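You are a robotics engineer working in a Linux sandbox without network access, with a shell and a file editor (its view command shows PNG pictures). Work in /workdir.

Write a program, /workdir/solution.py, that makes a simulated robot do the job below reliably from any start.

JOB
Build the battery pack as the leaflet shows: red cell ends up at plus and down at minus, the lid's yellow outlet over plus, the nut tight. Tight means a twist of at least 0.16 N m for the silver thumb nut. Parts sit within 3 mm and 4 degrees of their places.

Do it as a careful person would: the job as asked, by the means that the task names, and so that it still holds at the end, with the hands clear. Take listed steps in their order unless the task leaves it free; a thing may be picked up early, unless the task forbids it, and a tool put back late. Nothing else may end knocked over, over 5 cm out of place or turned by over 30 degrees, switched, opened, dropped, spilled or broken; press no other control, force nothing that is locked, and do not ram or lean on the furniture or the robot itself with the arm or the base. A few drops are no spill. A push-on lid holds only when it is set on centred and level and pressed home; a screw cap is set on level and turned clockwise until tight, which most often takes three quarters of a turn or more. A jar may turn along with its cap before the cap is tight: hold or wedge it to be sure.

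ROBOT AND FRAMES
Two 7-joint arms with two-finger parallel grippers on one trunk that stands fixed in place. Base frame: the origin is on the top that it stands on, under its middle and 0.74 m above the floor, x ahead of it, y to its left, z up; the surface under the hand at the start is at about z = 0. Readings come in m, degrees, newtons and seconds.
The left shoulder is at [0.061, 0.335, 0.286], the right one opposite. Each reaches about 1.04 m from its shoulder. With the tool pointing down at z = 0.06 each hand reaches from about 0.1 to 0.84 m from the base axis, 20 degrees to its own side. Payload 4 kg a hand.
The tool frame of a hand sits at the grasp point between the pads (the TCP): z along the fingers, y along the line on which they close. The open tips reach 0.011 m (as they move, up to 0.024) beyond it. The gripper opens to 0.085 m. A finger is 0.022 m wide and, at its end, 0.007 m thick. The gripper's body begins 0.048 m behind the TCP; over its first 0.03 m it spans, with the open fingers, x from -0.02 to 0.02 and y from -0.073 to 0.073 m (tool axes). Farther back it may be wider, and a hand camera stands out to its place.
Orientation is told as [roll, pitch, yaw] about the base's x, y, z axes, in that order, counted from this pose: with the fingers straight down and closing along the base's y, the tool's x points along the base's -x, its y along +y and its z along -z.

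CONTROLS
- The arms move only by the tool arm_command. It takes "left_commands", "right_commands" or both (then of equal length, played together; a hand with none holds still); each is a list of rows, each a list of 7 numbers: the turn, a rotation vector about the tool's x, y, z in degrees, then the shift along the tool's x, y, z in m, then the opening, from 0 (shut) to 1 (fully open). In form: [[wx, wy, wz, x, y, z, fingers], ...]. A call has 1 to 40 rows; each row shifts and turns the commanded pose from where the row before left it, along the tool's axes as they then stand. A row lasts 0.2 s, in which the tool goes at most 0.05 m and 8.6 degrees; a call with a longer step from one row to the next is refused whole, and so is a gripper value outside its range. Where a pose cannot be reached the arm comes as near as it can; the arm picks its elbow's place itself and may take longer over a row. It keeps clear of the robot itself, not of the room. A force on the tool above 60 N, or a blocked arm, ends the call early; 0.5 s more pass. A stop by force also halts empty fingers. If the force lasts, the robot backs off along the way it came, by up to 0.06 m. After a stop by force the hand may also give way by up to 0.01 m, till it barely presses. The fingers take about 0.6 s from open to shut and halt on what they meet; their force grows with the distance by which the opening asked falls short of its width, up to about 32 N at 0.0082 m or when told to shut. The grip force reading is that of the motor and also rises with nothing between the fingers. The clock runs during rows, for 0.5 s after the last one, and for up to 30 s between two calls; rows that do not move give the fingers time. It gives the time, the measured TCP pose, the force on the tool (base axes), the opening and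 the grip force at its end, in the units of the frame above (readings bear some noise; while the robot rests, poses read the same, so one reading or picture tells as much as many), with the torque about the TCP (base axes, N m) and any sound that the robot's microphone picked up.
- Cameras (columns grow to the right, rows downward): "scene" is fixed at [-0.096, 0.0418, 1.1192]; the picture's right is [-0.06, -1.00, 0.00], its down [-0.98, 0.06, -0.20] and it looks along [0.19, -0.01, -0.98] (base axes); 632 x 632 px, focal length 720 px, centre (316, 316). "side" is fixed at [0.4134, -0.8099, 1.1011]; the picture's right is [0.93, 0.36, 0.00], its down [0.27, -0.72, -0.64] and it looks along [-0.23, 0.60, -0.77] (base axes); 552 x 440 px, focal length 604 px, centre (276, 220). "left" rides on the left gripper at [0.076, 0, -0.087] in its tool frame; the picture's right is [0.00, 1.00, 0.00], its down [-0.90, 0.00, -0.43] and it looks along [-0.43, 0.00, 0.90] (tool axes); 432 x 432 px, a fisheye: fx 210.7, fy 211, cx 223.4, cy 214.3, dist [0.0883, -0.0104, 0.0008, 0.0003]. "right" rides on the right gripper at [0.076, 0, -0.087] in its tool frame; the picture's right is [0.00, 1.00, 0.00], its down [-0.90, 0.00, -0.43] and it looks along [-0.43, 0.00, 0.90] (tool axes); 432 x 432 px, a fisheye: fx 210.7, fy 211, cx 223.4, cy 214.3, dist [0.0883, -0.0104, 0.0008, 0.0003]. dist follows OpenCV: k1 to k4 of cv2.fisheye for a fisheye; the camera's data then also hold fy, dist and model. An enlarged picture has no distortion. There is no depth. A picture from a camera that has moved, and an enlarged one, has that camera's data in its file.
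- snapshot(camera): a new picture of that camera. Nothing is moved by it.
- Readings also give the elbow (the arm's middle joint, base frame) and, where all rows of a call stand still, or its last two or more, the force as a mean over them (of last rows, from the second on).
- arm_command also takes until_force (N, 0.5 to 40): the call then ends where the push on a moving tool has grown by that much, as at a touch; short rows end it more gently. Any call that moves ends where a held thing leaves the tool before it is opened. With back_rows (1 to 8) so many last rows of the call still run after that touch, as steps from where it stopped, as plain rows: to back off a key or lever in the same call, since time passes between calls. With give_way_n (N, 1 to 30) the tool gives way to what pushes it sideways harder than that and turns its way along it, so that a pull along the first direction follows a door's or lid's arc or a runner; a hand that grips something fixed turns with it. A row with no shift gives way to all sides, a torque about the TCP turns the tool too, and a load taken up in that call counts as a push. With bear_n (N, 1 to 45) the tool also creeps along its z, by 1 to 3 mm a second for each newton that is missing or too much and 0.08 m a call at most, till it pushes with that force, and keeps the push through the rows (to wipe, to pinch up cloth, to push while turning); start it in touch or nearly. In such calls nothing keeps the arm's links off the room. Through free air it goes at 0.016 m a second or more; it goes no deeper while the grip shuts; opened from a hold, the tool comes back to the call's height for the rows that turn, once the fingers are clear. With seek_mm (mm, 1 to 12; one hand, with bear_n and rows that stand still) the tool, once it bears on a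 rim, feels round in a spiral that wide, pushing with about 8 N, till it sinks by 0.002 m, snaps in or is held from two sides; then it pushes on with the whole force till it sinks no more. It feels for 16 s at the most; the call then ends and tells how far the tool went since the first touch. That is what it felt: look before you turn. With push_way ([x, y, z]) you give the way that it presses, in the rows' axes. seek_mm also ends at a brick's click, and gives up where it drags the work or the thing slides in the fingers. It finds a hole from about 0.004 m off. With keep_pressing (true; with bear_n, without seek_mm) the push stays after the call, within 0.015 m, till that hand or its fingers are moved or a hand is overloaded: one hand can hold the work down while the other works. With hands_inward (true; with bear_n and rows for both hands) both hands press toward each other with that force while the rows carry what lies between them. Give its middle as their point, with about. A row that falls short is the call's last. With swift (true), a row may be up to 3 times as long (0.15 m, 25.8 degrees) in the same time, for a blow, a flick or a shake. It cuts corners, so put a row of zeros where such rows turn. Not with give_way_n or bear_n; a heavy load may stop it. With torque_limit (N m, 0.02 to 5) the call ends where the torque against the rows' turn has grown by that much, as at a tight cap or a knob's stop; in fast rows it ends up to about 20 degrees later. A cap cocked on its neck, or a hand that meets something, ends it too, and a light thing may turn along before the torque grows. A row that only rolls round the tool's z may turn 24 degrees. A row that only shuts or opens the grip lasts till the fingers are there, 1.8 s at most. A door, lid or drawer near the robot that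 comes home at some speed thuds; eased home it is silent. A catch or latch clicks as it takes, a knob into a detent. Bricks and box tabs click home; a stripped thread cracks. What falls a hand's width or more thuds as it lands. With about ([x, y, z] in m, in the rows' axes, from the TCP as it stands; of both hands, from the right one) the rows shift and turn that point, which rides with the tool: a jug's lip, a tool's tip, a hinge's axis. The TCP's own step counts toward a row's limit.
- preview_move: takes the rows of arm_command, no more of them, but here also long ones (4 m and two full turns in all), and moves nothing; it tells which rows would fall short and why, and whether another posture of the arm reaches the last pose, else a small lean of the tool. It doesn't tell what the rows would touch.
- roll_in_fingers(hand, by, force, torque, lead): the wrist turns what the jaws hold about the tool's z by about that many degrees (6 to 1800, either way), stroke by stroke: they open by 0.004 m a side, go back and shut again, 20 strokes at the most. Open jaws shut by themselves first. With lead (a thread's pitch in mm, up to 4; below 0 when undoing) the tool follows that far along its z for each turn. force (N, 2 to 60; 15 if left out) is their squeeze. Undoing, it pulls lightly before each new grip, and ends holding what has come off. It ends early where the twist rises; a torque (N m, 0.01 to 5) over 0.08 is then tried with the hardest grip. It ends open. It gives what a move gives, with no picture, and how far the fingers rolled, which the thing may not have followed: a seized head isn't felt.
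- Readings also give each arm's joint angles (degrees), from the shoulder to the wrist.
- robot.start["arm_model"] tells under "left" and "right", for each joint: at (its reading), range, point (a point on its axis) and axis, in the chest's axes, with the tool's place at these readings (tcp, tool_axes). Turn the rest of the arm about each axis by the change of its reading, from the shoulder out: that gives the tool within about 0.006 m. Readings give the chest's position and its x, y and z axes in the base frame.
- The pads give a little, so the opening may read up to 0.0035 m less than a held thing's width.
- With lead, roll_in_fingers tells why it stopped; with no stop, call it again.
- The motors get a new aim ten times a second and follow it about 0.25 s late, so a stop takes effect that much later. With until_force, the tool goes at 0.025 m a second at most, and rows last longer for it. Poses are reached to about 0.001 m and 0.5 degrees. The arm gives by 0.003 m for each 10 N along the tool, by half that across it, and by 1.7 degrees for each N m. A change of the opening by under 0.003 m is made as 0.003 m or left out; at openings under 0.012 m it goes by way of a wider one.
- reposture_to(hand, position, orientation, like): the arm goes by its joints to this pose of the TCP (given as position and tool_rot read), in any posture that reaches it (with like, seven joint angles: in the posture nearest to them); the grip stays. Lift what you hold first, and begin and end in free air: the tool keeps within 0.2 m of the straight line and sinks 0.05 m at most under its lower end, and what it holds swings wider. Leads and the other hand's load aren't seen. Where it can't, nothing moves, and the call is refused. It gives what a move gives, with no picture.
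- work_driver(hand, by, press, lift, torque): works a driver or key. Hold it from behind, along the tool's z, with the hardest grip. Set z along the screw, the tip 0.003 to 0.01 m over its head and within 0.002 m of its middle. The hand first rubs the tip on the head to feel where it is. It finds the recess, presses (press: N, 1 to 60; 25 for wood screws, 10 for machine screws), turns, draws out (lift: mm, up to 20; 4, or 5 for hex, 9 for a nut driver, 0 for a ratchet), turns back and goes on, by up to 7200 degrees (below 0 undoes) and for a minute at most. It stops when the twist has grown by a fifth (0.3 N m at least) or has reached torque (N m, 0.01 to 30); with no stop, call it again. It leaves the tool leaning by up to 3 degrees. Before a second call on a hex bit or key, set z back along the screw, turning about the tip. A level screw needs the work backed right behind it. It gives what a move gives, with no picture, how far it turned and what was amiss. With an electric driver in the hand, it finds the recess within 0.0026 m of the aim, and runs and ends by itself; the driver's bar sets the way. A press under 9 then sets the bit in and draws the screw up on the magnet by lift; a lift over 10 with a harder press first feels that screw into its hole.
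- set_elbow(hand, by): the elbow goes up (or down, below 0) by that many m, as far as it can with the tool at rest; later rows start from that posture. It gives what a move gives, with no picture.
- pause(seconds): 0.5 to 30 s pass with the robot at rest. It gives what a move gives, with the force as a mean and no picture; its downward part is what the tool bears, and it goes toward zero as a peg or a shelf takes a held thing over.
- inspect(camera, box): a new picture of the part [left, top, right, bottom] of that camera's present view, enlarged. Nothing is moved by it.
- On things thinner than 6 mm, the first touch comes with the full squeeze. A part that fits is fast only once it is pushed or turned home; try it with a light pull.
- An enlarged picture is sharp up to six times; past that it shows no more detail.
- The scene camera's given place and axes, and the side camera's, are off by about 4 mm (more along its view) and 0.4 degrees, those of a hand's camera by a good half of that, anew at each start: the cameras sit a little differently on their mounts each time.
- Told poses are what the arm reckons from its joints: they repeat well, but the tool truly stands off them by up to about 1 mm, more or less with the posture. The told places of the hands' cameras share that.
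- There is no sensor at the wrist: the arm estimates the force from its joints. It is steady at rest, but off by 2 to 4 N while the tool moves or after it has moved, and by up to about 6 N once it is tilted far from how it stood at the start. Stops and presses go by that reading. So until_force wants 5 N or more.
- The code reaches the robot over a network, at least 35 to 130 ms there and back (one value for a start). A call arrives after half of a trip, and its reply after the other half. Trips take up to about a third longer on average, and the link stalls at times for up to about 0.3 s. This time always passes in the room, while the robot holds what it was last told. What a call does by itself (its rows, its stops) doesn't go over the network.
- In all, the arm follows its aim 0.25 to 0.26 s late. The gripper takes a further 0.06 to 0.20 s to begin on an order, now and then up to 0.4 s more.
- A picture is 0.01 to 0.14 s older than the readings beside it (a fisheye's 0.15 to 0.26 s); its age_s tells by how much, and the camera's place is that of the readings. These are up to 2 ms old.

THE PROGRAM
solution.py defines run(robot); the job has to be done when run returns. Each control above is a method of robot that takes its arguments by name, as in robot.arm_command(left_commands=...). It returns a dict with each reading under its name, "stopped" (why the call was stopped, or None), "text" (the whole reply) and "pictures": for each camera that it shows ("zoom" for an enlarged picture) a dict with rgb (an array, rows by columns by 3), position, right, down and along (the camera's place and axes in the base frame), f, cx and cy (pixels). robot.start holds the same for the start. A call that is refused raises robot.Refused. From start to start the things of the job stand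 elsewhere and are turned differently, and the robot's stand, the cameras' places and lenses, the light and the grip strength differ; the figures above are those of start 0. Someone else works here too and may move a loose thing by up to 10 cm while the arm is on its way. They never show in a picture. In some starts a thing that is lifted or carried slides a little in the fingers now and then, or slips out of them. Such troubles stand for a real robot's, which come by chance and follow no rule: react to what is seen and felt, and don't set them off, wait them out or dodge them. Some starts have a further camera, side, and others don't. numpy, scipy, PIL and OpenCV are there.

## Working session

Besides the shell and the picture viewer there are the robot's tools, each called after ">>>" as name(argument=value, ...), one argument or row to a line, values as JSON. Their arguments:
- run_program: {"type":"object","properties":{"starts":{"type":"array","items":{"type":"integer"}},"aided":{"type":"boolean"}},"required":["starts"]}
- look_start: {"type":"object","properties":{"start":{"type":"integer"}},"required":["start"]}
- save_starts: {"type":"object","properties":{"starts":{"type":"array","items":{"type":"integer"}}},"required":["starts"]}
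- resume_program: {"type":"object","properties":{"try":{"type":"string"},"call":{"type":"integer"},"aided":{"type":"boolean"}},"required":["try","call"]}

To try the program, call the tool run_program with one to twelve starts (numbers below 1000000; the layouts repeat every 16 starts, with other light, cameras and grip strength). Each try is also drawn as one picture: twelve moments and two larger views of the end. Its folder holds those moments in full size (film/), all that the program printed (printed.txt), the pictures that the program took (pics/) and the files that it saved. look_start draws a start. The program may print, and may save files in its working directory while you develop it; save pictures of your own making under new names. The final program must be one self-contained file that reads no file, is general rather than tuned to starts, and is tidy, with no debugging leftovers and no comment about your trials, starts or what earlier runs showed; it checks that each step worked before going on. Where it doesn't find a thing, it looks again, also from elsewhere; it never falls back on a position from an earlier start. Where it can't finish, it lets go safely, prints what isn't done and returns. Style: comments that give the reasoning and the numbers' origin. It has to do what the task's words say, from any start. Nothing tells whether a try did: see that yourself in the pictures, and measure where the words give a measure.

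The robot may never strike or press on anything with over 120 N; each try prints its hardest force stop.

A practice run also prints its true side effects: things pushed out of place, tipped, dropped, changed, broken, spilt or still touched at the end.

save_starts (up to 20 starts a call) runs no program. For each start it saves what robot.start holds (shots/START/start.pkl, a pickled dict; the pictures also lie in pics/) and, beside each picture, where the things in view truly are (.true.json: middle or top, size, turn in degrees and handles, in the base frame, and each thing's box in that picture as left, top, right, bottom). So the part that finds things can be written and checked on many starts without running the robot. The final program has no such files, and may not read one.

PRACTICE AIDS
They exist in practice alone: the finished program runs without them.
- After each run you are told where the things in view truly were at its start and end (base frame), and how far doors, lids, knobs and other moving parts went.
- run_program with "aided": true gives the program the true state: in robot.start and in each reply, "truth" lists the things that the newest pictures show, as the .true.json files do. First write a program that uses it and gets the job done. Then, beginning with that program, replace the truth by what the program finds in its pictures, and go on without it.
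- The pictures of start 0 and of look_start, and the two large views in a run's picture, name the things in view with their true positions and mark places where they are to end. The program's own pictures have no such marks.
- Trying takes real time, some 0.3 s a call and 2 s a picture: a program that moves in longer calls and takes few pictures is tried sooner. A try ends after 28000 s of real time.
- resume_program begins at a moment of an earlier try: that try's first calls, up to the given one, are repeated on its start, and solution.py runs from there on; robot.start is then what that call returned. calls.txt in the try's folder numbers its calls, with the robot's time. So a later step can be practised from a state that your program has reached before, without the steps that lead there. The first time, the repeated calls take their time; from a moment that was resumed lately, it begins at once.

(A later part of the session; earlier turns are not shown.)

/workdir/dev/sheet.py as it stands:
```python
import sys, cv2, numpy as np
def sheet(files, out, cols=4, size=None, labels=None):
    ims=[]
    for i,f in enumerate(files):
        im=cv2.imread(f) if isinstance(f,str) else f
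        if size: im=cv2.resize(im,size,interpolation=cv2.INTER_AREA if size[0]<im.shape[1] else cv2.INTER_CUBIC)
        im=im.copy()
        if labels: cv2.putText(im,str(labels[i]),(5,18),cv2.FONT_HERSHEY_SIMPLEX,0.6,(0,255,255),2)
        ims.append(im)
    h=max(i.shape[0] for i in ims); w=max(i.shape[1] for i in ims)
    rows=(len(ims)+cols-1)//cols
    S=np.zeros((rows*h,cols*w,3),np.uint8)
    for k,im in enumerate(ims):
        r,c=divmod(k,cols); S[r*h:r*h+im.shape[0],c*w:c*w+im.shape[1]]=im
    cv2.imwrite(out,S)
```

```bash
cd /workdir && cat dev/r11.py; cat dev/debug.py; cat dev/x_drop.py; cat dev/res.py; ls runs 2>/dev/null | tail -20; ls
```

```text
import sys; sys.path.insert(0,'/workdir/dev')
import mc
from mc import *
run,call=sys.argv[1],int(sys.argv[2])
state=pickle.load(open(f'runs/{run}/state_{call}.pkl','rb')); mc.START=pickle.load(open(f'runs/{run}/start0.pkl','rb'))
fake,job=setup(state,NUT); b=job.bench
part=Thing(NUT,pose([.1704,-.3432,.0105])); b.loose=[part]
print(b.rack.place,[l.place for l in b.leaflets], b.shell.place)
arm=job.rig.arms[0]
job.arm=arm; arm.camera.look=lambda f,h:0; job.look_down(part.place,.1,.085,0)
for p in itertools.islice(plans(part,{arm:0},b),40):
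    print('   %.1f'%p.cost,describe(p), bool(is_feasible(p,b)))


# ======================= dev overlay =======================
import time as _time, pickle as _pickle, os as _os
_S = dict(n=0, rig=None, truth=None, t0=_time.time())
np.set_printoptions(suppress=True, linewidth=200)
_NAMES={'cell':'green cell','spacer':'blue cell spacer','lid':'black contact lid','nut':'silver thumb nut','shell':'white pack shell','rack':'wooden cell rack','leaflet':'leaflet'}
_LOG = None
def _log(*a):
    global _LOG
    if _LOG is None: _LOG = open('log.txt','a')
    print('[%5.1f c%d r%3.0f]' % (_S['rig'].readings['time'], _S.get('calls',0), _time.time()-_S['t0']), *a, flush=True, file=_LOG)
def _mm(v): return np.round(np.asarray(v)*1000,1)
def _T(t): return 'None' if t is None else '%s m%.2f %s up%s b%.1f' % (t.model.name, t.match, _mm(t.place), np.round(t.up,2), bearing(t.pose[:3,0]))
def _true(t):
    c=[q for q in _S['truth'] or [] if q['name']==_NAMES[t.model.name]]
    if not c: return ''
    q=min(c,key=lambda q:norm(q['centre']-t.place)); return '| true %s tilt %s yaw %s'%(q['centre'],q['tilt'],q['yaw'])
def _draw(view, things, tag):
    im=np.clip(view.rgb,0,255).astype(np.uint8)[:,:,::-1].copy(); im[view.shown==0]=im[view.shown==0]//2+np.uint8([0,0,50])
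    for t in things:
        if t is None: continue
        at=facing(t.model,t.pose,view.eye); e=t.model.edges; P=carried(at,e[:,:3]); tw=view.eye-P
        vis=(np.maximum(*[(e[:,i:i+3]@at[:3,:3].T*tw).sum(1) for i in(6,9)])>0)&(P[:,2]>t.floor)
        for u,v in np.clip(view.project(P[vis]),-99,9999): cv2.circle(im,(int(round(u)),int(round(v))),1,(0,255,255),-1)
        u,v=view.project(t.place)[0]; cv2.putText(im,'%s %.2f'%(t.model.name[:2],t.match),(int(np.clip(u,0,im.shape[1]-70))+8,int(np.clip(v,15,im.shape[0]))),cv2.FONT_HERSHEY_SIMPLEX,.5,(255,0,255),2)
    cv2.putText(im,'%d %s'%(view.n,tag),(5,im.shape[0]-8),cv2.FONT_HERSHEY_SIMPLEX,.6,(255,255,0),2)
    cv2.imwrite('v%03d_%s.jpg'%(view.n,tag),im)
def _wrap(owner, name, after=None, before=None):
    f = globals()[name] if owner is None else getattr(owner, name)
    def g(*a, **k):
        if before: before(*a, **k)
        r = f(*a, **k)
        if after: after(r, *a, **k)
        return r
    if owner is None: globals()[name] = g
    else: setattr(owner, name, g)
class _Spy:
    def __init__(s, robot): s.__dict__['r'] = robot
    def __getattr__(s, name):
        f = getattr(s.r, name)
        if name in ('start', 'Refused'): return f
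        def g(**k):
            _S['calls'] = _S.get('calls', 0) + 1
            try: r = f(**k)
            except s.r.Refused as e: _log('  REFUSED', name, e, k if name == 'reposture_to' else ''); raise
            if name == 'inspect': _S['truth'] = r.get('truth'); _S['pic'] = r['pictures']['zoom']
            if name == 'preview_move' and 'every row is in reach' not in r['text']: _log('  preview:', r['text'][:170].replace('\n',' '))
            if r.get('stopped') or 'seek_mm' in k:
                h = 'left' if 'left_commands' in k else 'right'
                _log('  stop:', str(r.get('stopped')).replace('stopped in ','').replace('on the tool changed by as much as was asked; the commanded pose now lies on the row','')[:50], r[h+'_position'], 'F', r[h+'_wrist_force'], 'T', r[h+'_wrist_torque'], 'w', r[h+'_grip_width'])
            if name == 'reposture_to':
                h = k['hand']; dq = np.array(r[h+'_joint angles'])-k['like']
                if abs(dq).max() > 25: _log('  posture', h, np.round(r[h+'_joint angles']), 'want', np.round(k['like']))
            for l in r.get('text','').split('\n'):
                if name != 'preview_move' and name != 'inspect' and l and not l.startswith(('left_','right_','chest','time','stopped','stops so far','right joints','left joints','fingers rolled','strokes')): _log('  text:', l[:200])
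            return r
        return g
def _keep(view, cam, box, focus):
    _S['n'] += 1; view.n = _S['n']; _S['view'] = view
    pic = dict(_S['pic'])
    if cam.arm: pic['position'] = carried(cam.arm.tool, cam.frame[:3, 3])
    ok, png = cv2.imencode('.png', np.asarray(pic['rgb'])); pic['rgb'] = png
    _pickle.dump(dict(pic=pic, focus=focus, mount=cam.mount, gains=cam.gains, blinds=cam.blinds(), truth=_S['truth'], camera=cam.name,
                      tool=cam.arm.tool if cam.arm else None, load=(cam.arm.load.model.name, cam.arm.load.pose) if cam.arm and cam.arm.load else None,
                      shell=cam.arm.shell.pose if cam.arm and cam.arm.shell else None), open('v%03d.pkl' % view.n, 'wb'))
_wrap(Camera, 'enlarged', _keep)
_wrap(Rig, '__init__', lambda r, s, robot: _S.update(rig=s))
def _noted(r, s, view, close=False):
    _draw(view, r + [s.rack], 'close' if close else 'survey')
    _log(' note v%d' % view.n, ' '.join('%s%.2f(%d,%d,%d)' % (t.model.name[0], t.match, *(t.place*1000)) for t in r), 'complete' if s.is_complete() else '')
_wrap(Bench, 'note', _noted)
_wrap(Bench, 'note_leaflets', lambda r, s, view: (_draw(view, s.leaflets+[s.shell], 'leaf'), _log(' leaflets', [_T(t) for t in s.leaflets])))
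_wrap(None, 'refined', lambda r, view, part: _log(' refined v%d' % view.n, _T(r), _true(r)))
def _held(r, view, load, tool):
    if r is None: _log(' held v%d None' % view.n); _draw(view, [Thing(load.model, tool@load.pose)], 'heldnone'); return
    t = Thing(r.model, tool@r.pose); t.match = r.match = view.match(t); _draw(view, [t], 'held')
    _log(' held v%d %s m%.2f d%s turn%s' % (view.n, r.model.name, r.match, _mm(r.place-load.place), np.round(turn_vector(swing(load.pose[:3,2], r.pose[:3,2])),1)), _mm(t.place), _true(t))
_wrap(None, 'as_held', _held)
def _seat(r, view, seat, shell):
    t = seated_at(seat, shell); t.pose = shifted(t.pose, (r or 0)*Z); t.match = view.match(t); _draw(view, [t], 'seat')
    _log(' seat v%d %s h=%s m%.2f' % (view.n, seat.model.name, None if r is None else round(r*1000,1), t.match), _true(t))
_wrap(None, 'height_over_seat', _seat)
_wrap(None, 'plus_lead', lambda r, view, shell: (_draw(view, [Thing(SHELL, shell, view.match(Thing(SHELL, shell)))], 'calib'), _S.setdefault('lead', []).append(round(float(r),2))))
_wrap(Job, 'calibrate', lambda r, s, arm: _log('calibrated', arm.side, _T(arm.shell), 'mount', _mm(arm.camera.mount[:3,3]), np.round(turn_vector(arm.camera.mount[:3,:3]),2), 'gains', np.round(arm.camera.gains,2), 'lead', _S.pop('lead'), _true(arm.shell)))
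def lean_of(tool): return np.array([angle(tool[:3,2], -Z)])
def _P(p):
    rel = p.release(p.load)
    return '%s %s left=%d pick yaw %.0f lean %.0f tw %.0f z %.1f -> %s yaw %.0f lean %.0f tw %.0f' % (p.arm.side, p.part.model.name, p.moves_left, yaw_of(p.tool), norm(lean_of(p.tool)), p.arm.twist(p.tool), p.tool[2,3]*1000, _mm(p.place), yaw_of(rel), norm(lean_of(rel)), p.arm.twist(rel))
_wrap(Job, 'choose', lambda r, s, model: _log('PLAN', _P(r)))
_wrap(Job, 'adapted', lambda r, s, plan, may_seat: (r.place is not plan.place and (norm(r.place-plan.place)>1e-6 or r.across != plan.across)) and _log('ADAPTED', _P(r)))
_wrap(Job, 'pick', lambda r, s, plan: _log(' picked w', plan.arm.reading('grip_width'), 'N', plan.arm.reading('grasp_force'), 'q', plan.arm.reading('joint angles')))
_wrap(Job, 'set_in', lambda r, s, plan: _log(' set_in', r, 'off', _mm(plan.arm.tool[:3,3]-plan.release(plan.arm.load)[:3,3])))
def _turned(r, s, h, deg, torque):
    q = s.rig.readings; yaw = None
    if _S['truth'] is not None:
        yaw = [(t['yaw'], t['centre'][2], t['tilt']) for t in s.rig.robot.r.inspect(camera=s.arm.side, box=[150,200,300,350])['truth'] if 'thumb' in t['name']]; _S['calls'] += 1
    _log(' turn_nut h%.1f by %.0f torque %.2f ->' % (h*1000, deg, torque), r, q.get('fingers rolled'), q.get('strokes'), yaw, q[s.arm.side+'_position'], q[s.arm.side+'_joint angles'])
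_wrap(Job, 'turn_nut', _turned)
_wrap(Arm, 'travel', lambda r, s, goal, room: r or _log('  no way', s.side, _mm(s.aim[:3,3]), '->', _mm(goal[:3,3]), np.round(s.posture(goal))))
_wrap(Setback, '__init__', lambda r, s, why: _log('SETBACK', why))
_MODELS = {m.name: m for m in (CELL, SPACER, LID, NUT, SHELL, RACK, LEAFLET)}
def _pk(t): return None if t is None else (t.model.name, t.pose, t.match, t.floor)
def _un(t): return None if t is None else Thing(_MODELS[t[0]], *t[1:])
def _dump(job):
    b, st = job.bench, job.rig.robot.start
    start = _S.get('start') or {k: v for k, v in st.items() if k != 'truth'}
    if not _os.path.exists('start0.pkl'): _pickle.dump(start, open('start0.pkl', 'wb'))
    _pickle.dump(dict(shell=_pk(b.shell), rack=_pk(b.rack), leaflets=[_pk(t) for t in b.leaflets], loose=[_pk(t) for t in b.loose],
        filled=[SEATS.index(s) for s in b.filled], mirages=[_pk(t) for t in b.mirages], arm=job.arm and job.arm.side,
        arms=[(a.aim, a.opening, a.ordered, _pk(a.load), _pk(a.shell), a.camera.mount, a.camera.gains) for a in job.rig.arms],
        gains=[c.gains for c in job.rig.cameras], readings={k: v for k, v in job.rig.readings.items() if k not in ('pictures', 'truth')}),
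        open('state_%d.pkl' % _S.get('calls', 0), 'wb'))
    _log('STEP', 'filled', sorted(SEATS.index(s) for s in b.filled), 'loose', ' '.join('%s%.2f(%d,%d,%d)' % (t.model.name[0], t.match, *(t.place*1000)) for t in b.loose))
_wrap(Job, 'step', before=_dump)
def _restore(job, s):
    b = job.bench
    b.shell, b.rack = _un(s['shell']), _un(s['rack']); b.leaflets, b.loose, b.mirages = ([_un(t) for t in s[k]] for k in ('leaflets', 'loose', 'mirages'))
    b.filled = [SEATS[i] for i in s['filled']]; job.arm = {a.side: a for a in job.rig.arms}.get(s['arm'])
    for a, v in zip(job.rig.arms, s['arms']):
        a.aim, a.opening, a.ordered = v[:3]; a.load, a.shell = _un(v[3]), _un(v[4]); a.camera.mount, a.camera.gains = v[5:]
    for c, g in zip(job.rig.cameras, s['gains']): c.gains = g
    job.rig.readings = s['readings']
RESUME = None   # (run folder, call)
_plain_run = run
def run(robot):
    spy = _Spy(robot)
    if RESUME:
        folder = '/workdir/runs/' + RESUME[0]
        spy.__dict__['start'] = _S['start'] = _pickle.load(open(folder + '/start0.pkl', 'rb')); _S['calls'] = RESUME[1]
        state = _pickle.load(open(folder + '/state_%d.pkl' % RESUME[1], 'rb'))
        _wrap(Job, '__init__', lambda r, s, robot: _restore(s, state))
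    _plain_run(spy)
    _log('END')
_dropped = []
_rnd = None
def _drop(r, s, plan):
    global _rnd
    m = plan.part.model; arm = plan.arm
    if _rnd is None: _rnd = np.random.default_rng(int(abs(plan.part.place[0])*1e4))
    if m in _dropped or plan.moves_left: return
    if m is CELL and _rnd.random() < .5 and len(s.bench.filled) < 3: return
    _dropped.append(m); room = s.bench.room()
    for _ in range(30):
        f = _rnd.random()*.8; p = arm.aim[:3,3] + f*(s.bench.shell.place-arm.aim[:3,3])*[1,1,0] + _rnd.normal(0,.02,3)*[1,1,0]
        t = arm.hover(tool_pose(p, yaw_of(arm.aim)+_rnd.normal(0,30), turn(Z,_rnd.random()*360)@X*_rnd.random()*55), room, arm.outline())
        if t[2,3] < .2 and arm.travel(t, room): break
    arm.set_fingers(FULL_OPENING); arm.ordered = FULL_OPENING
    raise Setback('DROPPED ' + m.name)
_wrap(Job, 'pick', _drop)
def _no_tighten(s): s.is_tight = True
Job.tighten = _no_tighten
MOST_STEPS = 28
RESUME=('026_start30',302)
MOST_STEPS=40
def _no_tighten(s): s.is_tight = True
Job.tighten = _no_tighten
_n=[0]
_rnd=np.random.default_rng(5)
def _drop(r, s, plan):
    arm = plan.arm
    if plan.moves_left or _n[0]>=9: return
    _n[0]+=1; room=s.bench.room()
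    spots=free_spots(arm,s.bench,room,NUT)
    for _ in range(30):
        p = spots[_rnd.integers(3)][1]+.03*Z
        t = arm.hover(tool_pose(p, yaw_of(arm.aim)+_rnd.normal(0,30), turn(Z,_rnd.random()*360)@X*(20+_rnd.random()*45)), room, arm.outline())
        if t[2,3] < .2 and arm.travel(t, room): break
    arm.lower(shifted(arm.aim, -_rnd.uniform(.02,.07)*Z))
    arm.set_fingers(FULL_OPENING); arm.ordered = FULL_OPENING
    raise Setback('DROPPED nut')
_wrap(Job, 'pick', _drop)
def _ar(r, views, part): _log(' as_resting', _T(part), '->', _T(r), [round(float(v.match(r)),2) for v in views], 'v', [v.n for v in views], _true(r))
_wrap(None,'as_resting',_ar)
041_start114
042_start114
043_start114
043_start13
043_start42
043_start7
044_start14
044_start3
044_start9
045_start14
045_start3
045_start9
046_start1
046_start10
046_start12
046_start14
046_start3
046_start6
046_start8
046_start9
dev
pics
runs
shots
solution.py
start0
view
```

```bash
cd /workdir && grep -E "STEP|PLAN|SETBACK|ADAPT|no way|REFUSED|refined|preview" runs/046_start9/log.txt | tail -70 | cut -c1-220; python3 dev/r11.py 046_start9 298
```

```text
[  0.0 c1 r  2]   no way right [ 417.7 -583.8  294.1] -> [293.3 -96.8 355.8] [45.  2. -0. 95. -0. 83. -0.]
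[ 22.3 c14 r 24] STEP filled [] loose l0.69(357,-560,6) c0.77(385,-304,34) c0.74(311,-281,34) c0.71(234,-270,40) c0.71(250,-133,40) s0.57(285,-567,56) n0.95(174,-343,10)
[ 56.1 c27 r 39] STEP filled [] loose l0.69(357,-560,6) c0.77(385,-304,34) c0.74(311,-281,34) c0.71(234,-270,40) c0.71(250,-133,40) s0.57(285,-567,56) n0.95(174,-343,10)
[ 65.7 c30 r 43]  refined v11 cell m0.85 [ 381.5 -304.2   35. ] up[0. 0. 1.] b0.2 
[ 65.7 c32 r 44] PLAN right cell left=0 pick yaw -180 lean 6 tw -3 z 62.3 -> [ 249.2 -447.8   43. ] yaw 90 lean 6 tw -39
[ 86.9 c45 r 51] SETBACK DROPPED cell
[ 98.7 c52 r 60] STEP filled [] loose c0.71(234,-270,40) c0.71(250,-133,40) n0.95(174,-343,10) c0.85(307,-281,35) c0.79(297,-499,10) s0.97(265,-603,5) l0.71(359,-561,6)
[107.6 c55 r 68]  refined v15 cell m0.85 [ 307.6 -281.8   35. ] up[0. 0. 1.] b14.3 
[107.6 c57 r 69] PLAN right cell left=0 pick yaw -166 lean 6 tw 2 z 62.2 -> [ 249.2 -447.8   43. ] yaw 90 lean 6 tw -39
[142.1 c78 r 81] STEP filled [2] loose c0.71(250,-133,40) n0.95(174,-343,10) c0.79(297,-499,10) s0.97(265,-603,5) l0.71(359,-561,6) c0.77(231,-270,41)
[148.2 c81 r 86]  refined v19 cell m0.86 [ 231.3 -270.5   41. ] up[-0. -0. -1.] b18.7 
[148.2 c83 r 87] PLAN right cell left=0 pick yaw -156 lean 12 tw 2 z 68.0 -> [ 249.2 -472.3   43. ] yaw 90 lean 12 tw -28
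[183.7 c105 r 99] STEP filled [2, 3] loose c0.71(250,-133,40) c0.79(297,-499,10) s0.97(265,-603,5) l0.71(359,-561,6) n0.84(170,-343,10)
[191.7 c109 r107]  refined v23 cell m0.63 [ 246.5 -133.3   41. ] up[ 0. -0. -1.] b41.9 | true [0.246, -0.133, 0.041] tilt 180 yaw 84.0
[191.7 c111 r108] PLAN right cell left=0 pick yaw -94 lean 12 tw 22 z 68.0 -> [ 249.3 -412.8   43. ] yaw 90 lean 12 tw -30
[227.9 c133 r123] STEP filled [1, 2, 3] loose c0.79(297,-499,10) s0.97(265,-603,5) l0.71(359,-561,6) n0.84(170,-343,10) l0.61(271,-174,14)
[237.7 c136 r130]  refined v27 cell m0.77 [ 293.7 -499.7   10.5] up[ 1.   -0.02  0.  ] b-32.4 | true [0.293, -0.499, 0.011] tilt 90 yaw -32.0
[237.7 c138 r132] PLAN right cell left=1 pick yaw -116 lean 47 tw 33 z 31.5 -> [ 349.3 -730.3   35. ] yaw 150 lean 45 tw -1
[290.3 c159 r165] STEP filled [1, 2, 3] loose s0.72(265,-603,5) n0.84(170,-343,10) l0.61(271,-174,14) l0.67(355,-560,6) c1.00(349,-729,34)
[302.6 c166 r170]  refined v30 cell m0.80 [ 348.9 -728.3   35. ] up[0. 0. 1.] b-45.2 | true [0.349, -0.728, 0.035] tilt 0 yaw -92.0
[302.6 c168 r171] PLAN right cell left=0 pick yaw 120 lean 18 tw -4 z 61.7 -> [ 249.4 -388.3   43. ] yaw 90 lean 18 tw -23
[340.0 c191 r185] STEP filled [0, 1, 2, 3] loose n0.84(170,-343,10) l0.61(271,-174,14) l0.67(355,-560,6) s0.43(263,-603,5)
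[343.4 c194 r187]  refined v34 spacer m0.94 [ 261.9 -603.8    5.5] up[0. 0. 1.] b75.4 | true [0.262, -0.603, 0.006] tilt 0 yaw -104.0
[343.4 c196 r187] PLAN right spacer left=0 pick yaw 75 lean 6 tw -38 z 26.1 -> [ 249.3 -430.3   61.5] yaw 90 lean 6 tw -43
[365.5 c210 r194] SETBACK DROPPED spacer
[377.4 c217 r204] STEP filled [0, 1, 2, 3] loose n0.84(170,-343,10) l0.61(271,-174,14) s0.97(298,-536,5) l0.70(359,-561,6)
[387.6 c221 r210]  refined v38 spacer m0.95 [ 294.8 -536.6    5.5] up[0. 0. 1.] b55.2 | true [0.295, -0.536, 0.006] tilt 0 yaw -125.0
[387.6 c223 r211] PLAN right spacer left=0 pick yaw 55 lean 12 tw -43 z 26.9 -> [ 249.3 -430.3   61.5] yaw 90 lean 12 tw -32
[422.0 c245 r227] STEP filled [0, 1, 2, 3, 4] loose n0.84(170,-343,10) l0.61(271,-174,14) l0.79(355,-561,7)
[425.6 c248 r230]  refined v42 lid m0.73 [ 355.4 -560.9    6.9] up[0. 0. 1.] b63.6 | true [0.355, -0.561, 0.011] tilt 0 yaw -116.0
[425.6 c250 r231] PLAN right lid left=0 pick yaw 64 lean 0 tw -78 z 25.1 -> [ 249.3 -430.3   79. ] yaw 90 lean 0 tw -62
[448.4 c263 r242] SETBACK DROPPED lid
[461.0 c270 r252] STEP filled [0, 1, 2, 3, 4] loose n0.84(170,-343,10) l0.61(271,-174,14) l0.72(279,-547,6)
[472.8 c274 r257]  refined v46 lid m0.77 [ 275.7 -548.     6.9] up[0. 0. 1.] b5.7 | true [0.275, -0.548, 0.011] tilt 0 yaw -174.0
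[472.8 c276 r257] PLAN right lid left=0 pick yaw 6 lean 12 tw -61 z 26.8 -> [ 249.3 -430.3   79. ] yaw 90 lean 12 tw -39
[507.7 c298 r270] STEP filled [0, 1, 2, 3, 4, 5] loose n0.84(170,-343,10) l0.61(271,-174,14)
[528.1 c304 r277]  refined v50 nut m0.89 [ 170.4 -343.2   10.5] up[0. 0. 1.] b36.1 | true [0.17, -0.343, 0.008] tilt 0 yaw 147.0
[561.5 c317 r288]  refined v52 nut m0.87 [ 167.6 -345.2    6.3] up[0. 0. 1.] b32.0 | true [0.17, -0.343, 0.008] tilt 0 yaw 147.0
[561.5 c319 r289] PLAN left nut left=1 pick yaw -164 lean 18 tw 82 z 27.5 -> [389.3 -70.3  10.5] yaw 120 lean 18 tw -7
[584.3 c329 r295] SETBACK the nut slipped out of the fingers
[622.0 c352 r314] STEP filled [0, 1, 2, 3, 4, 5] loose l0.61(271,-174,14) n0.88(170,-326,12)
[650.7 c365 r325] SETBACK no nut is where one seemed to be
[703.4 c401 r357] STEP filled [0, 1, 2, 3, 4, 5] loose l0.61(271,-174,14) n0.73(446,34,12)
[744.4 c417 r370] SETBACK no nut is where one seemed to be
[811.5 c459 r400] STEP filled [0, 1, 2, 3, 4, 5] loose l0.61(271,-174,14) n0.73(446,35,12)
[839.2 c473 r410] SETBACK no nut is where one seemed to be
[908.0 c514 r441] STEP filled [0, 1, 2, 3, 4, 5] loose l0.61(271,-174,14) n0.70(446,30,12)
[935.4 c528 r451] SETBACK no nut is where one seemed to be
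[980.9 c557 r472] STEP filled [0, 1, 2, 3, 4, 5] loose l0.61(271,-174,14) n0.73(446,34,12)
[1020.5 c572 r483] SETBACK no nut is where one seemed to be
[1069.2 c601 r505] STEP filled [0, 1, 2, 3, 4, 5] loose l0.61(271,-174,14) n0.74(446,34,12)
[1092.5 c615 r514] SETBACK no nut is where one seemed to be
[1205.7 c686 r558] STEP filled [0, 1, 2, 3, 4, 5] loose l0.61(271,-174,14)
[1294.9 c746 r597] SETBACK the nut is nowhere to be seen
[1479.1 c855 r669] STEP filled [0, 1, 2, 3, 4, 5] loose l0.61(271,-174,14)
[1611.3 c944 r730] SETBACK the nut is nowhere to be seen
[1807.2 c1057 r809] STEP filled [0, 1, 2, 3, 4, 5] loose l0.61(271,-174,14) n0.73(446,246,12)
[1849.0 c1070 r821] SETBACK no nut is where one seemed to be
[2059.6 c1194 r906] STEP filled [0, 1, 2, 3, 4, 5] loose l0.61(271,-174,14) n0.73(447,247,12)
[2099.6 c1207 r918] SETBACK no nut is where one seemed to be
[2199.8 c1266 r962] STEP filled [0, 1, 2, 3, 4, 5] loose l0.61(271,-174,14) n0.76(524,-17,12)
[2226.9 c1280 r973] SETBACK no nut is where one seemed to be
[2434.6 c1395 r1053] STEP filled [0, 1, 2, 3, 4, 5] loose l0.61(271,-174,14) n0.72(446,245,12)
[2474.5 c1408 r1065] SETBACK no nut is where one seemed to be
[2687.0 c1535 r1146] STEP filled [0, 1, 2, 3, 4, 5] loose l0.61(271,-174,14) n0.73(447,247,12)
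[2726.8 c1548 r1157] SETBACK no nut is where one seemed to be
[2923.9 c1662 r1229] STEP filled [0, 1, 2, 3, 4, 5] loose l0.61(271,-174,14) n0.73(446,246,12)
[2949.5 c1675 r1238] SETBACK no nut is where one seemed to be
[3143.1 c1789 r1305] STEP filled [0, 1, 2, 3, 4, 5] loose l0.61(271,-174,14) n0.73(446,247,12)
[3182.4 c1802 r1316] SETBACK no nut is where one seemed to be
[ 0.243 -0.202  0.015] [array([ 0.543, -0.396,  0.132])] [ 0.249 -0.43   0.034]
   43.2 right left=1 yaw -120 lean 35 -> [ 329. -610.   10.] yaw 120 lean 35 True
   43.2 right left=1 yaw -120 lean 35 -> [ 329. -610.   10.] yaw 150 lean 35 True
```

```bash
cd /workdir && cat dev/mc.py; cat dev/vl.py; cat dev/vs.py; ls runs | tr '\n' ' '
```

```text
"""offline Monte Carlo of planner + travel with a kinematic fake robot. usage: mc.py first count [model] [-v]"""
import sys, glob, pickle, time, collections
sys.path.insert(0,'/workdir/dev')
import prog as P
from prog import *
np.set_printoptions(suppress=True, linewidth=200, precision=3)
VERB='-v' in sys.argv
MODELS={m.name:m for m in (CELL,SPACER,LID,NUT,SHELL,RACK,LEAFLET)}
un=lambda t: None if t is None else Thing(MODELS[t[0]],t[1].copy(),*t[2:])
class Fake:
    class Refused(Exception): pass
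    def __init__(s,start): s.start=start; s.r={k:v for k,v in start.items() if k!='pictures'}; s.r['stopped']=None; s.rig=None; s.swings=0
    def put(s,arm,tool,width=None,like=None):
        h=arm.side; s.r[h+'_position']=tool[:3,3]; s.r[h+'_tool_rot']=Rotation.from_matrix(tool[:3,:3]@FINGERS_DOWN).as_euler('xyz',degrees=True)
        q=arm.posture(tool,s.r[h+'_joint angles'][4]) if like is None else np.array(like); s.short+=int(np.any(abs(q)>arm.joint_ends)); s.r[h+'_joint angles']=q; a=q*arm.signs
        s.r[h+'_elbow']=arm.shoulder+UPPER_ARM*(turn(Z,a[0])@turn(Y,a[1]))[:,2]
        if width is not None: s.r[h+'_grip_width']=width
    def arm(s,h): return [a for a in s.rig.arms if a.side==h][0]
    def arm_command(s,**k):
        h='left' if 'left_commands' in k else 'right'; arm=s.arm(h); t=arm.aim
        for row in k[h+'_commands']:
            t=t@pose(row[3:6],Rotation.from_rotvec(row[:3],degrees=True).as_matrix())
            w=carried(t,-WRIST*Z)-arm.shoulder
            if not .243<norm(w)<.735 and 'until_force' not in k: s.short+=1
        if 'until_force' in k and s.floor is not None: t=shifted(t,max(0,s.floor-t[2,3])*Z)
        s.put(arm,t,row[6]*FULL_OPENING if row[6] else s.width); return dict(s.r)
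    def reposture_to(s,hand,position,orientation,like):
        s.swings+=1
        s.put(s.arm(hand),pose(position,Rotation.from_euler('xyz',orientation,degrees=True).as_matrix()@FINGERS_DOWN),like=like); return dict(s.r)
    def preview_move(s,**k): return dict(text='every row is in reach')
    short=0; floor=None; width=0
def scenes():
    out={}
    for d in sorted(glob.glob('/workdir/runs/0[1-9]*_start*')):
        fs=sorted(glob.glob(d+'/state_*.pkl'),key=lambda f:int(f.split('_')[-1][:-4]))
        if not fs or not glob.glob(d+'/start0.pkl'): continue
        for f in fs[:5]:
            s=pickle.load(open(f,'rb'))
            if s['shell'] and not s['filled'] and len(s['loose'])>=7 and s['rack'] and s['leaflets']:
                out[int(d.split('start')[-1])%16]=(d,s)
    return out
START=pickle.load(open('/workdir/runs/024_start26/start0.pkl','rb'))
def setup(state,model):
    fake=Fake(START); job=Job(fake); fake.rig=job.rig; b=job.bench
    b.shell,b.rack=un(state['shell']),un(state['rack']); b.leaflets=[un(t) for t in state['leaflets']]; b.loose=[un(t) for t in state['loose']]
    b.loose=list(itertools.chain(*map(b.candidates,PARTS)))
    for arm in job.workers(): arm.shell=b.shell
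    k=PARTS.index(model)
    b.filled=[s for s in SEATS if PARTS.index(s.model)<k]; b.loose=[t for t in b.loose if PARTS.index(t.model)>=k]
    job.park_both()
    return fake,job
def describe(p):
    rel=p.release(p.load)
    return '%s left=%d yaw %.0f lean %.0f -> %s yaw %.0f lean %.0f'%(p.arm.side,p.moves_left,yaw_of(p.tool),angle(p.tool[:3,2],-Z),np.round(p.place*1000),yaw_of(rel),angle(rel[:3,2],-Z))
def play(fake,job,part,most=8):
    """returns (ok, steps, events)"""
    b=job.bench; model=part.model; ev=[]; n0=len(b.filled); where=[part]
    def look_closely(p,yaw):
        for spin in (0,90,-90):
            if job.look_down(p.place,0.1,0.085,yaw+spin) is not None: return p
        raise Setback('no view')
    job.look_closely=look_closely
    def review(seats):
        if job.look_down(carried(b.shell.pose,seats[0].place),0.05,0.075,yaw_of(job.arm.aim)) is None: raise Setback('no review')
        b.filled+=seats; return {seats[0]:0}
    job.review=review; job.survey=lambda f: None
    for a in job.rig.arms: a.camera.look=lambda focus,half: 0
    pick,set_in,ml=job.pick,job.set_in,job.measure_load
    def pick2(plan): fake.width=plan.width; fake.floor=None; ev.append(describe(plan)); where[0]=plan.part; pick(plan)
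    def set_in2(plan): ev[-1]=describe(plan); fake.floor=plan.release(plan.arm.load)[2,3]; r=set_in(plan); fake.floor=None; return r
    job.pick,job.set_in=pick2,set_in2
    drag=job.drag
    def drag2(p):
        a=p.place.copy(); lower=Arm.lower; Arm.lower=lambda s,g,force=9: lower(s,g) or True
        try: drag(p)
        finally: Arm.lower=lower
        ev.append('drag %s'%np.round((p.place-a)*1000))
    job.drag=drag2
    class V: pass
    def ml2(goal):
        job.arm.camera.look=lambda f,h: V; P.as_held=lambda v,l,t: l
        try: r=ml(goal)
        finally: job.arm.camera.look=lambda f,h: 0
        if not r: ev.append('unmeasured')
        return r
    job.measure_load=ml2
    for step in range(most):
        b.stalls+=1
        try: job.move_part(model)
        except Setback as e:
            ev.append('SETBACK %s'%e)
            if job.arm: job.arm.load=None; job.arm.rise(b.room()); job.arm.set_fingers(.05)
            if not b.candidates(model): b.loose.append(where[0])
            job.park_both()
        if len(b.filled)>n0: return True,step+1,ev
    return False,most,ev
def trial(seed,name=None):
    rnd=np.random.default_rng(seed); keys=sorted(SC); key=keys[rnd.integers(len(keys))]
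    model=MODELS[name] if name else PARTS[rnd.integers(4)]
    fake,job=setup(SC[key][1],model); b=job.bench
    parts=b.candidates(model); old=parts[rnd.integers(len(parts))]
    if model is CELL:
        b.filled=[SEATS[i] for i in rnd.permutation(4)[:3]]
    b.loose=[t for t in b.loose if t.model is not model]; room=b.room()
    while True:
        up,h=model.rests[rnd.integers(len(model.rests))]
        if not model.is_round and abs(up[0])>.9: continue
        f=rnd.random()**2; p=old.place*(1-f)+b.shell.place*f+rnd.normal(0,.1 if model is CELL else .05,3)
        part=Thing(model,pose([p[0],p[1],h],turn(Z,rnd.random()*360)@resting(up)))
        pts=carried(part.pose,skin((model.low,model.high),.006,0)[:,:3]); pts[:,2]=np.maximum(pts[:,2],.002)
        if room.distance(pts).min()>0 and p[0]>-.05 and p[0]<b.shell.place[0]+.22: break
    b.loose.append(part); t0=time.time(); gap=room.distance(pts).min()
    ok,steps,ev=play(fake,job,part)
    bad=any(e.startswith(('SETBACK','unmeas')) for e in ev) or fake.short
    if VERB or not ok or bad:
        print('seed %d layout %d %s at %s up %s b%.0f gap %.0f: %s in %d, short %d, %.1fs'%(seed,key,model.name,np.round(part.place*1000),np.round(part.up,1),bearing(part.pose[:3,0 if not model.is_round else 2]),gap*1000,'ok' if ok else 'FAILED',steps,fake.short,time.time()-t0))
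        for e,g in itertools.groupby(ev): print('     ',e,len(list(g)))
        sys.stdout.flush()
    return model.name,ok,bool(bad),steps,time.time()-t0
SC=scenes()
if __name__=='__main__':
    a=[x for x in sys.argv[1:] if x!='-v']; res=[trial(s,a[2] if len(a)>2 else None) for s in range(int(a[0]),int(a[0])+int(a[1]))]
    print('layouts',sorted(SC))
    for m in PARTS:
        r=[x for x in res if x[0]==m.name]
        if r: print(m.name,len(r),'failed',sum(not x[1] for x in r),'with setbacks',sum(x[2] for x in r),'steps',np.bincount([x[3] for x in r]),'mean time %.1f'%np.mean([x[4] for x in r]))
import sys,glob,pickle,time,re; sys.path.insert(0,'/workdir/dev')
from prog import *
from sheet import sheet
np.set_printoptions(suppress=True, linewidth=200)
M={m.name:m for m in (CELL,SPACER,LID,NUT,SHELL,RACK)}
NAMES={'cell':'green cell','spacer':'blue cell spacer','lid':'black contact lid','nut':'silver thumb nut','shell':'white pack shell','rack':'wooden cell rack','leaflet':'leaflet'}
def load(run,n=None):
    f=run if n is None else glob.glob('/workdir/runs/'+run+'*')[0]+'/v%03d.pkl'%n
    d=pickle.load(open(f,'rb')); pic=dict(d['pic']); pic['rgb']=cv2.imdecode(pic['rgb'],-1)
    v=View(pic,d['focus'],d['mount'],d['gains'],d['blinds']); v.d=d; v.pic=pic; v.tool=d['tool']
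    v.load=Thing(M[d['load'][0]],d['load'][1]) if d['load'] else None
    v.shell=Thing(SHELL,d['shell']) if d['shell'] is not None else None
    return v
def img(v,k=1,mask=True):
    im=np.clip(v.rgb,0,255).astype(np.uint8)[:,:,::-1].copy()
    if mask: im[v.shown==0]=im[v.shown==0]//4*3+np.uint8([0,0,30])
    return cv2.resize(im,None,fx=k,fy=k,interpolation=cv2.INTER_CUBIC)
def draw(im,view,t,col=(0,255,255),k=1,label=True):
    at=facing(t.model,t.pose,view.eye); e=t.model.edges
    P=carried(at,e[:,:3]); tw=view.eye-P
    vis=(np.maximum(*[(e[:,i:i+3]@at[:3,:3].T*tw).sum(1) for i in(6,9)])>0)&(P[:,2]>t.floor)
    for u,v in np.clip(view.project(P[vis]),-99,9999): cv2.circle(im,(int(round((u+.5)*k-.5)),int(round((v+.5)*k-.5))),1,col,-1)
    u,v=view.project(t.place)[0]*k
    if label: cv2.putText(im,'%s %.2f'%(t.model.name[:2],view.match(t)),(int(np.clip(u,0,im.shape[1]-70))+8,int(np.clip(v,15,im.shape[0]))),cv2.FONT_HERSHEY_SIMPLEX,.5,(255,0,255),2)
    return im
def mm(v): return np.round(np.asarray(v)*1000,1)
def true(v,t):
    c=[q for q in v.d['truth'] or [] if q['name']==NAMES[t.model.name]]
    return min(c,key=lambda q:norm(q['centre']-t.place)) if c else None
import sys,glob; sys.path.insert(0,'/workdir/dev')
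from sheet import *
d=glob.glob('/workdir/runs/'+sys.argv[1]+'*')[0]; fs=[]
for n in sys.argv[2:]:
    fs+=sorted(glob.glob(d+'/v%03d_*.jpg'%int(n))) if n.isdigit() else sorted(glob.glob(d+'/v*_'+n+'.jpg'))
sheet(fs[:20],'/workdir/view/a.png',4 if len(fs)<13 else 5,(400,400) if len(fs)<13 else (340,340))
002_start15 003_start2 004_start15 005_start13 005_start7 006_start13 007_start5 008_start5 009_start5 010_start21 013_start0 014_start0 015_start13 015_start2 015_start5 015_start6 016_start6 017_start11 017_start14 017_start3 017_start4 017_start8 017_start9 018_start11 019_start11 020_start1 020_start11 020_start3 020_start8 021_start3 022_start3 023_start3 024_start16 024_start23 024_start26 024_start28 024_start31 025_start26 026_start16 026_start22 026_start25 026_start30 026_start35 026_start42 027_start100 027_start102 028_start102 028_start35 029_start42 030_start30 031_start30 032_start30 033_start22 033_start25 033_start35 033_start42 034_start103 034_start104 034_start105 034_start106 034_start107 034_start108 034_start109 034_start110 034_start111 034_start112 034_start113 034_start114 036_start105 037_start114 038_start105 038_start114 039_start114 040_start114 041_start114 042_start114 043_start114 043_start13 043_start42 043_start7 044_start14 044_start3 044_start9 045_start14 045_start3 045_start9 046_start1 046_start10 046_start12 046_start14 046_start3 046_start6 046_start8 046_start9 
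```

```bash
cd /workdir && for r in 017_start9 026_start25 033_start25 034_start105 036_start105 038_start105 044_start9 045_start9; do echo == $r; grep -E "nut" runs/$r/log.txt 2>/dev/null | grep -E "PLAN|SETBACK|ADAPT|refined|held" | head -12 | cut -c1-200; cat runs/$r/printed.txt | head -12; done
```

```text
== 017_start9
[342.7 c212 r176]  refined v41 nut m0.89 [ 170.2 -343.4   10.5] up[0. 0. 1.] b36.1 | true [0.17, -0.343, 0.008] tilt 0 yaw 147.0
[342.7 c215 r178] PLAN right nut left=1 pick yaw 51 lean 45 tw -162 z 26.2 -> [ 309.2 -710.    10.5] yaw 90 lean 45 tw -60
[368.1 c227 r188]  held v43 nut m0.59 d[0.9 0.1 0. ] turn[ 0.  -0.1  0. ] [ 289.9 -756.8  119.7] | true [0.29, -0.756, 0.116] tilt 2 yaw -173.0
[384.9 c236 r195]  refined v44 nut m0.96 [ 309.1 -710.3   10.5] up[0. 0. 1.] b-74.4 | true [0.309, -0.71, 0.008] tilt 0 yaw -174.0
[384.9 c237 r196] PLAN right nut left=0 pick yaw 121 lean 0 tw -3 z 28.2 -> [ 249.2 -430.   102.5] yaw -150 lean 0 tw 56
[402.2 c248 r202] SETBACK the nut slipped out of the fingers
[425.3 c263 r213]  refined v48 nut m0.94 [ 274.7 -608.8   10.5] up[0. 0. 1.] b-43.9 | true [0.274, -0.608, 0.008] tilt 0 yaw -126.0
[425.3 c264 r213] PLAN right nut left=0 pick yaw 121 lean 0 tw -7 z 28.2 -> [ 249.2 -430.   102.5] yaw -150 lean 0 tw 56
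[444.7 c276 r222]  held v50 nut m0.86 d[-0.6  0.  -0.1] turn[-0.1 -0.1  0. ] [ 229.9 -476.1  118.7] | true [0.23, -0.476, 0.117] tilt 2 yaw -38.0
Setback: the lid slipped out of the fingers
Setback: the nut slipped out of the fingers
The pack is built and the nut is tight.
== 026_start25
Setback: DROPPED cell
Setback: the right arm did not reach its goal
Setback: the right arm did not reach its goal
Setback: the right arm did not reach its goal
Setback: the right arm did not reach its goal
Setback: the right arm did not reach its goal
Setback: the right arm did not reach its goal
Setback: the right arm did not reach its goal
Setback: the right arm did not reach its goal
Setback: the right arm did not reach its goal
Setback: the right arm did not reach its goal
Setback: the right arm did not reach its goal
== 033_start25
[530.4 c300 r289]  refined v50 nut m0.87 [ 171.2 -342.5   10.5] up[0. 0. 1.] b39.3 | true [0.17, -0.343, 0.008] tilt 0 yaw 147.0
[530.4 c302 r289] PLAN right nut left=1 pick yaw -126 lean 35 tw -3 z 27.3 -> [ 369.7 -650.3   10.5] yaw 120 lean 35 tw -8
[562.3 c318 r305]  held v53 nut m0.62 d[-4.1  0.   3.5] turn[-0.  -0.7  0. ] [ 441.  -615.2  118. ] | true [0.444, -0.618, 0.116] tilt 1 yaw 33.0
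[595.2 c331 r325]  refined v54 nut m0.94 [ 372.6 -654.7   10.5] up[0. 0. 1.] b-47.7 | true [0.372, -0.654, 0.008] tilt 0 yaw 34.0
[595.2 c333 r326] PLAN right nut left=0 pick yaw 132 lean 0 tw -2 z 28.2 -> [ 249.7 -430.3  102.5] yaw -150 lean 0 tw 57
[622.7 c346 r337] SETBACK DROPPED nut
[652.3 c360 r350]  refined v59 nut m0.77 [ 252.1 -460.5   96.6] up[0. 0. 1.] b47.0 | true [0.251, -0.46, 0.094] tilt 0 yaw 28.0
[652.3 c362 r351] PLAN right nut left=0 pick yaw 92 lean 0 tw -55 z 114.2 -> [ 249.7 -430.3  102.5] yaw -150 lean 0 tw 57
[676.3 c374 r363]  held v62 nut m0.87 d[-0.2  0.1 -0.1] turn[-0.1 -0.1  0. ] [ 230.4 -476.7  118. ] | true [0.231, -0.475, 0.117] tilt 1 yaw 145.0
Setback: DROPPED cell
Setback: DROPPED spacer
Setback: DROPPED lid
Setback: DROPPED nut
The pack is built and the nut is tight.
== 034_start105
Setback: the nut could not be taken where it lay
Setback: the nut could not be taken where it lay
Setback: the nut could not be taken where it lay
Setback: the nut could not be taken where it lay
Setback: the nut could not be taken where it lay
Setback: the nut could not be taken where it lay
Setback: the nut could not be taken where it lay
Setback: the nut could not be taken where it lay
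Setback: the nut could not be taken where it lay
Setback: the nut could not be taken where it lay
Setback: the nut could not be taken where it lay
Setback: the nut could not be taken where it lay
== 036_start105
== 038_start105
[402.2 c238 r170]  refined v43 nut m0.89 [ 170.8 -343.1   10.5] up[0. 0. 1.] b32.1 | true [0.17, -0.343, 0.008] tilt 0 yaw 147.0
[402.2 c240 r170] PLAN right nut left=1 pick yaw -118 lean 35 tw -6 z 27.3 -> [ 349.6 -670.3   10.5] yaw 120 lean 35 tw -6
[444.4 c256 r182]  held v46 nut m0.60 d[-1.7  0.1  2.7] turn[-0.  -0.2  0. ] [ 329.  -714.3  117.4] | true [0.33, -0.716, 0.116] tilt 0 yaw 25.0
[481.0 c269 r201]  refined v47 nut m0.95 [ 351.7 -673.1   10.6] up[0. 0. 1.] b-83.8 | true [0.352, -0.672, 0.008] tilt 0 yaw 25.0
[481.0 c271 r202] PLAN right nut left=0 pick yaw 126 lean 0 tw -4 z 28.2 -> [ 249.6 -430.3  102.5] yaw -150 lean 0 tw 58
[509.4 c284 r212]  held v50 nut m0.87 d[-0.2  0.3 -0. ] turn[-0. -0.  0.] [ 230.6 -476.7  118.2] | true [0.23, -0.476, 0.116] tilt 0 yaw 108.0
Setback: the spacer is no longer where it was
The pack is built and the nut is tight.
== 044_start9
[1924.3 c1004 r699]  refined v150 nut m0.88 [ 167.4 -344.8    6.4] up[-0.    0.02  1.  ] b27.1 | true [0.17, -0.343, 0.008] tilt 0 yaw 147.0
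[1924.3 c1006 r699] PLAN left nut left=1 pick yaw 60 lean 45 tw -127 z 26.6 -> [389.3 -70.2  10.5] yaw 120 lean 46 tw -2
[1955.6 c1021 r708] SETBACK the nut slipped out of the fingers
[2000.0 c1044 r723] SETBACK no nut is where one seemed to be
[2027.6 c1058 r734]  refined v162 nut m0.92 [357.3 -54.8  10.5] up[0. 0. 1.] b-14.5 | true [0.357, -0.055, 0.008] tilt 0 yaw -161.0
[2027.6 c1060 r734] PLAN right nut left=0 pick yaw -105 lean 0 tw 33 z 28.2 -> [ 249.3 -430.2  102.5] yaw -150 lean 0 tw 58
[2052.7 c1074 r742]  held v165 nut m0.86 d[0.1 0.5 0. ] turn[-0.  0.  0.] [ 230.1 -476.6  118.3] | true [0.23, -0.476, 0.116] tilt 1 yaw 154.0
[2205.0 c1105 r818] SETBACK the nut stopped short of the lid
Setback: the left arm was stopped: stopped (left hand): the force on the tool passed its limit at 64 N (the readings are from after the stop); the commanded pose is now the measured one
Setback: the cell is no longer where it was
Setback: the cell could not be taken where it lay
Setback: the cell could not be taken where it lay
Setback: the hand met something at the cell
Setback: the cell slipped out of the fingers
Setback: the cell slipped out of the fingers
Setback: the cell slipped out of the fingers
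Setback: the hand met something at the cell
Setback: the hand met something at the cell
Setback: the hand met something at the cell
Setback: the hand met something at the cell
== 045_start9
Setback: the cell slipped out of the fingers
Setback: the cell is no longer where it was
Setback: the cell is no longer where it was
Setback: the cell is no longer where it was
Setback: there is no place to put the cell
Setback: the cell slipped out of the fingers
Setback: the cell slipped out of the fingers
Setback: the cell slipped out of the fingers
Setback: the cell slipped out of the fingers
Setback: the cell slipped out of the fingers
Setback: the cell slipped out of the fingers
Setback: the cell is nowhere to be seen
```

```bash
cd /workdir && python3 dev/vs.py 046_start9 49 50 51 52 53 54 55 56 57 58 59 60 61 62 63 64 65 66; ls runs/046_start9/*.jpg | sed -n 45,70p
```

```text
runs/046_start9/v061_survey.jpg
runs/046_start9/v062_close.jpg
runs/046_start9/v063_close.jpg
runs/046_start9/v064_close.jpg
runs/046_start9/v065_close.jpg
runs/046_start9/v066_seat.jpg
runs/046_start9/v067_survey.jpg
runs/046_start9/v068_survey.jpg
runs/046_start9/v069_survey.jpg
runs/046_start9/v070_survey.jpg
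runs/046_start9/v071_survey.jpg
runs/046_start9/v072_survey.jpg
runs/046_start9/v073_survey.jpg
runs/046_start9/v074_survey.jpg
runs/046_start9/v075_survey.jpg
runs/046_start9/v076_survey.jpg
runs/046_start9/v077_survey.jpg
runs/046_start9/v078_close.jpg
runs/046_start9/v079_close.jpg
runs/046_start9/v080_close.jpg
runs/046_start9/v081_close.jpg
runs/046_start9/v082_seat.jpg
runs/046_start9/v083_survey.jpg
runs/046_start9/v084_survey.jpg
runs/046_start9/v085_survey.jpg
runs/046_start9/v086_survey.jpg
```

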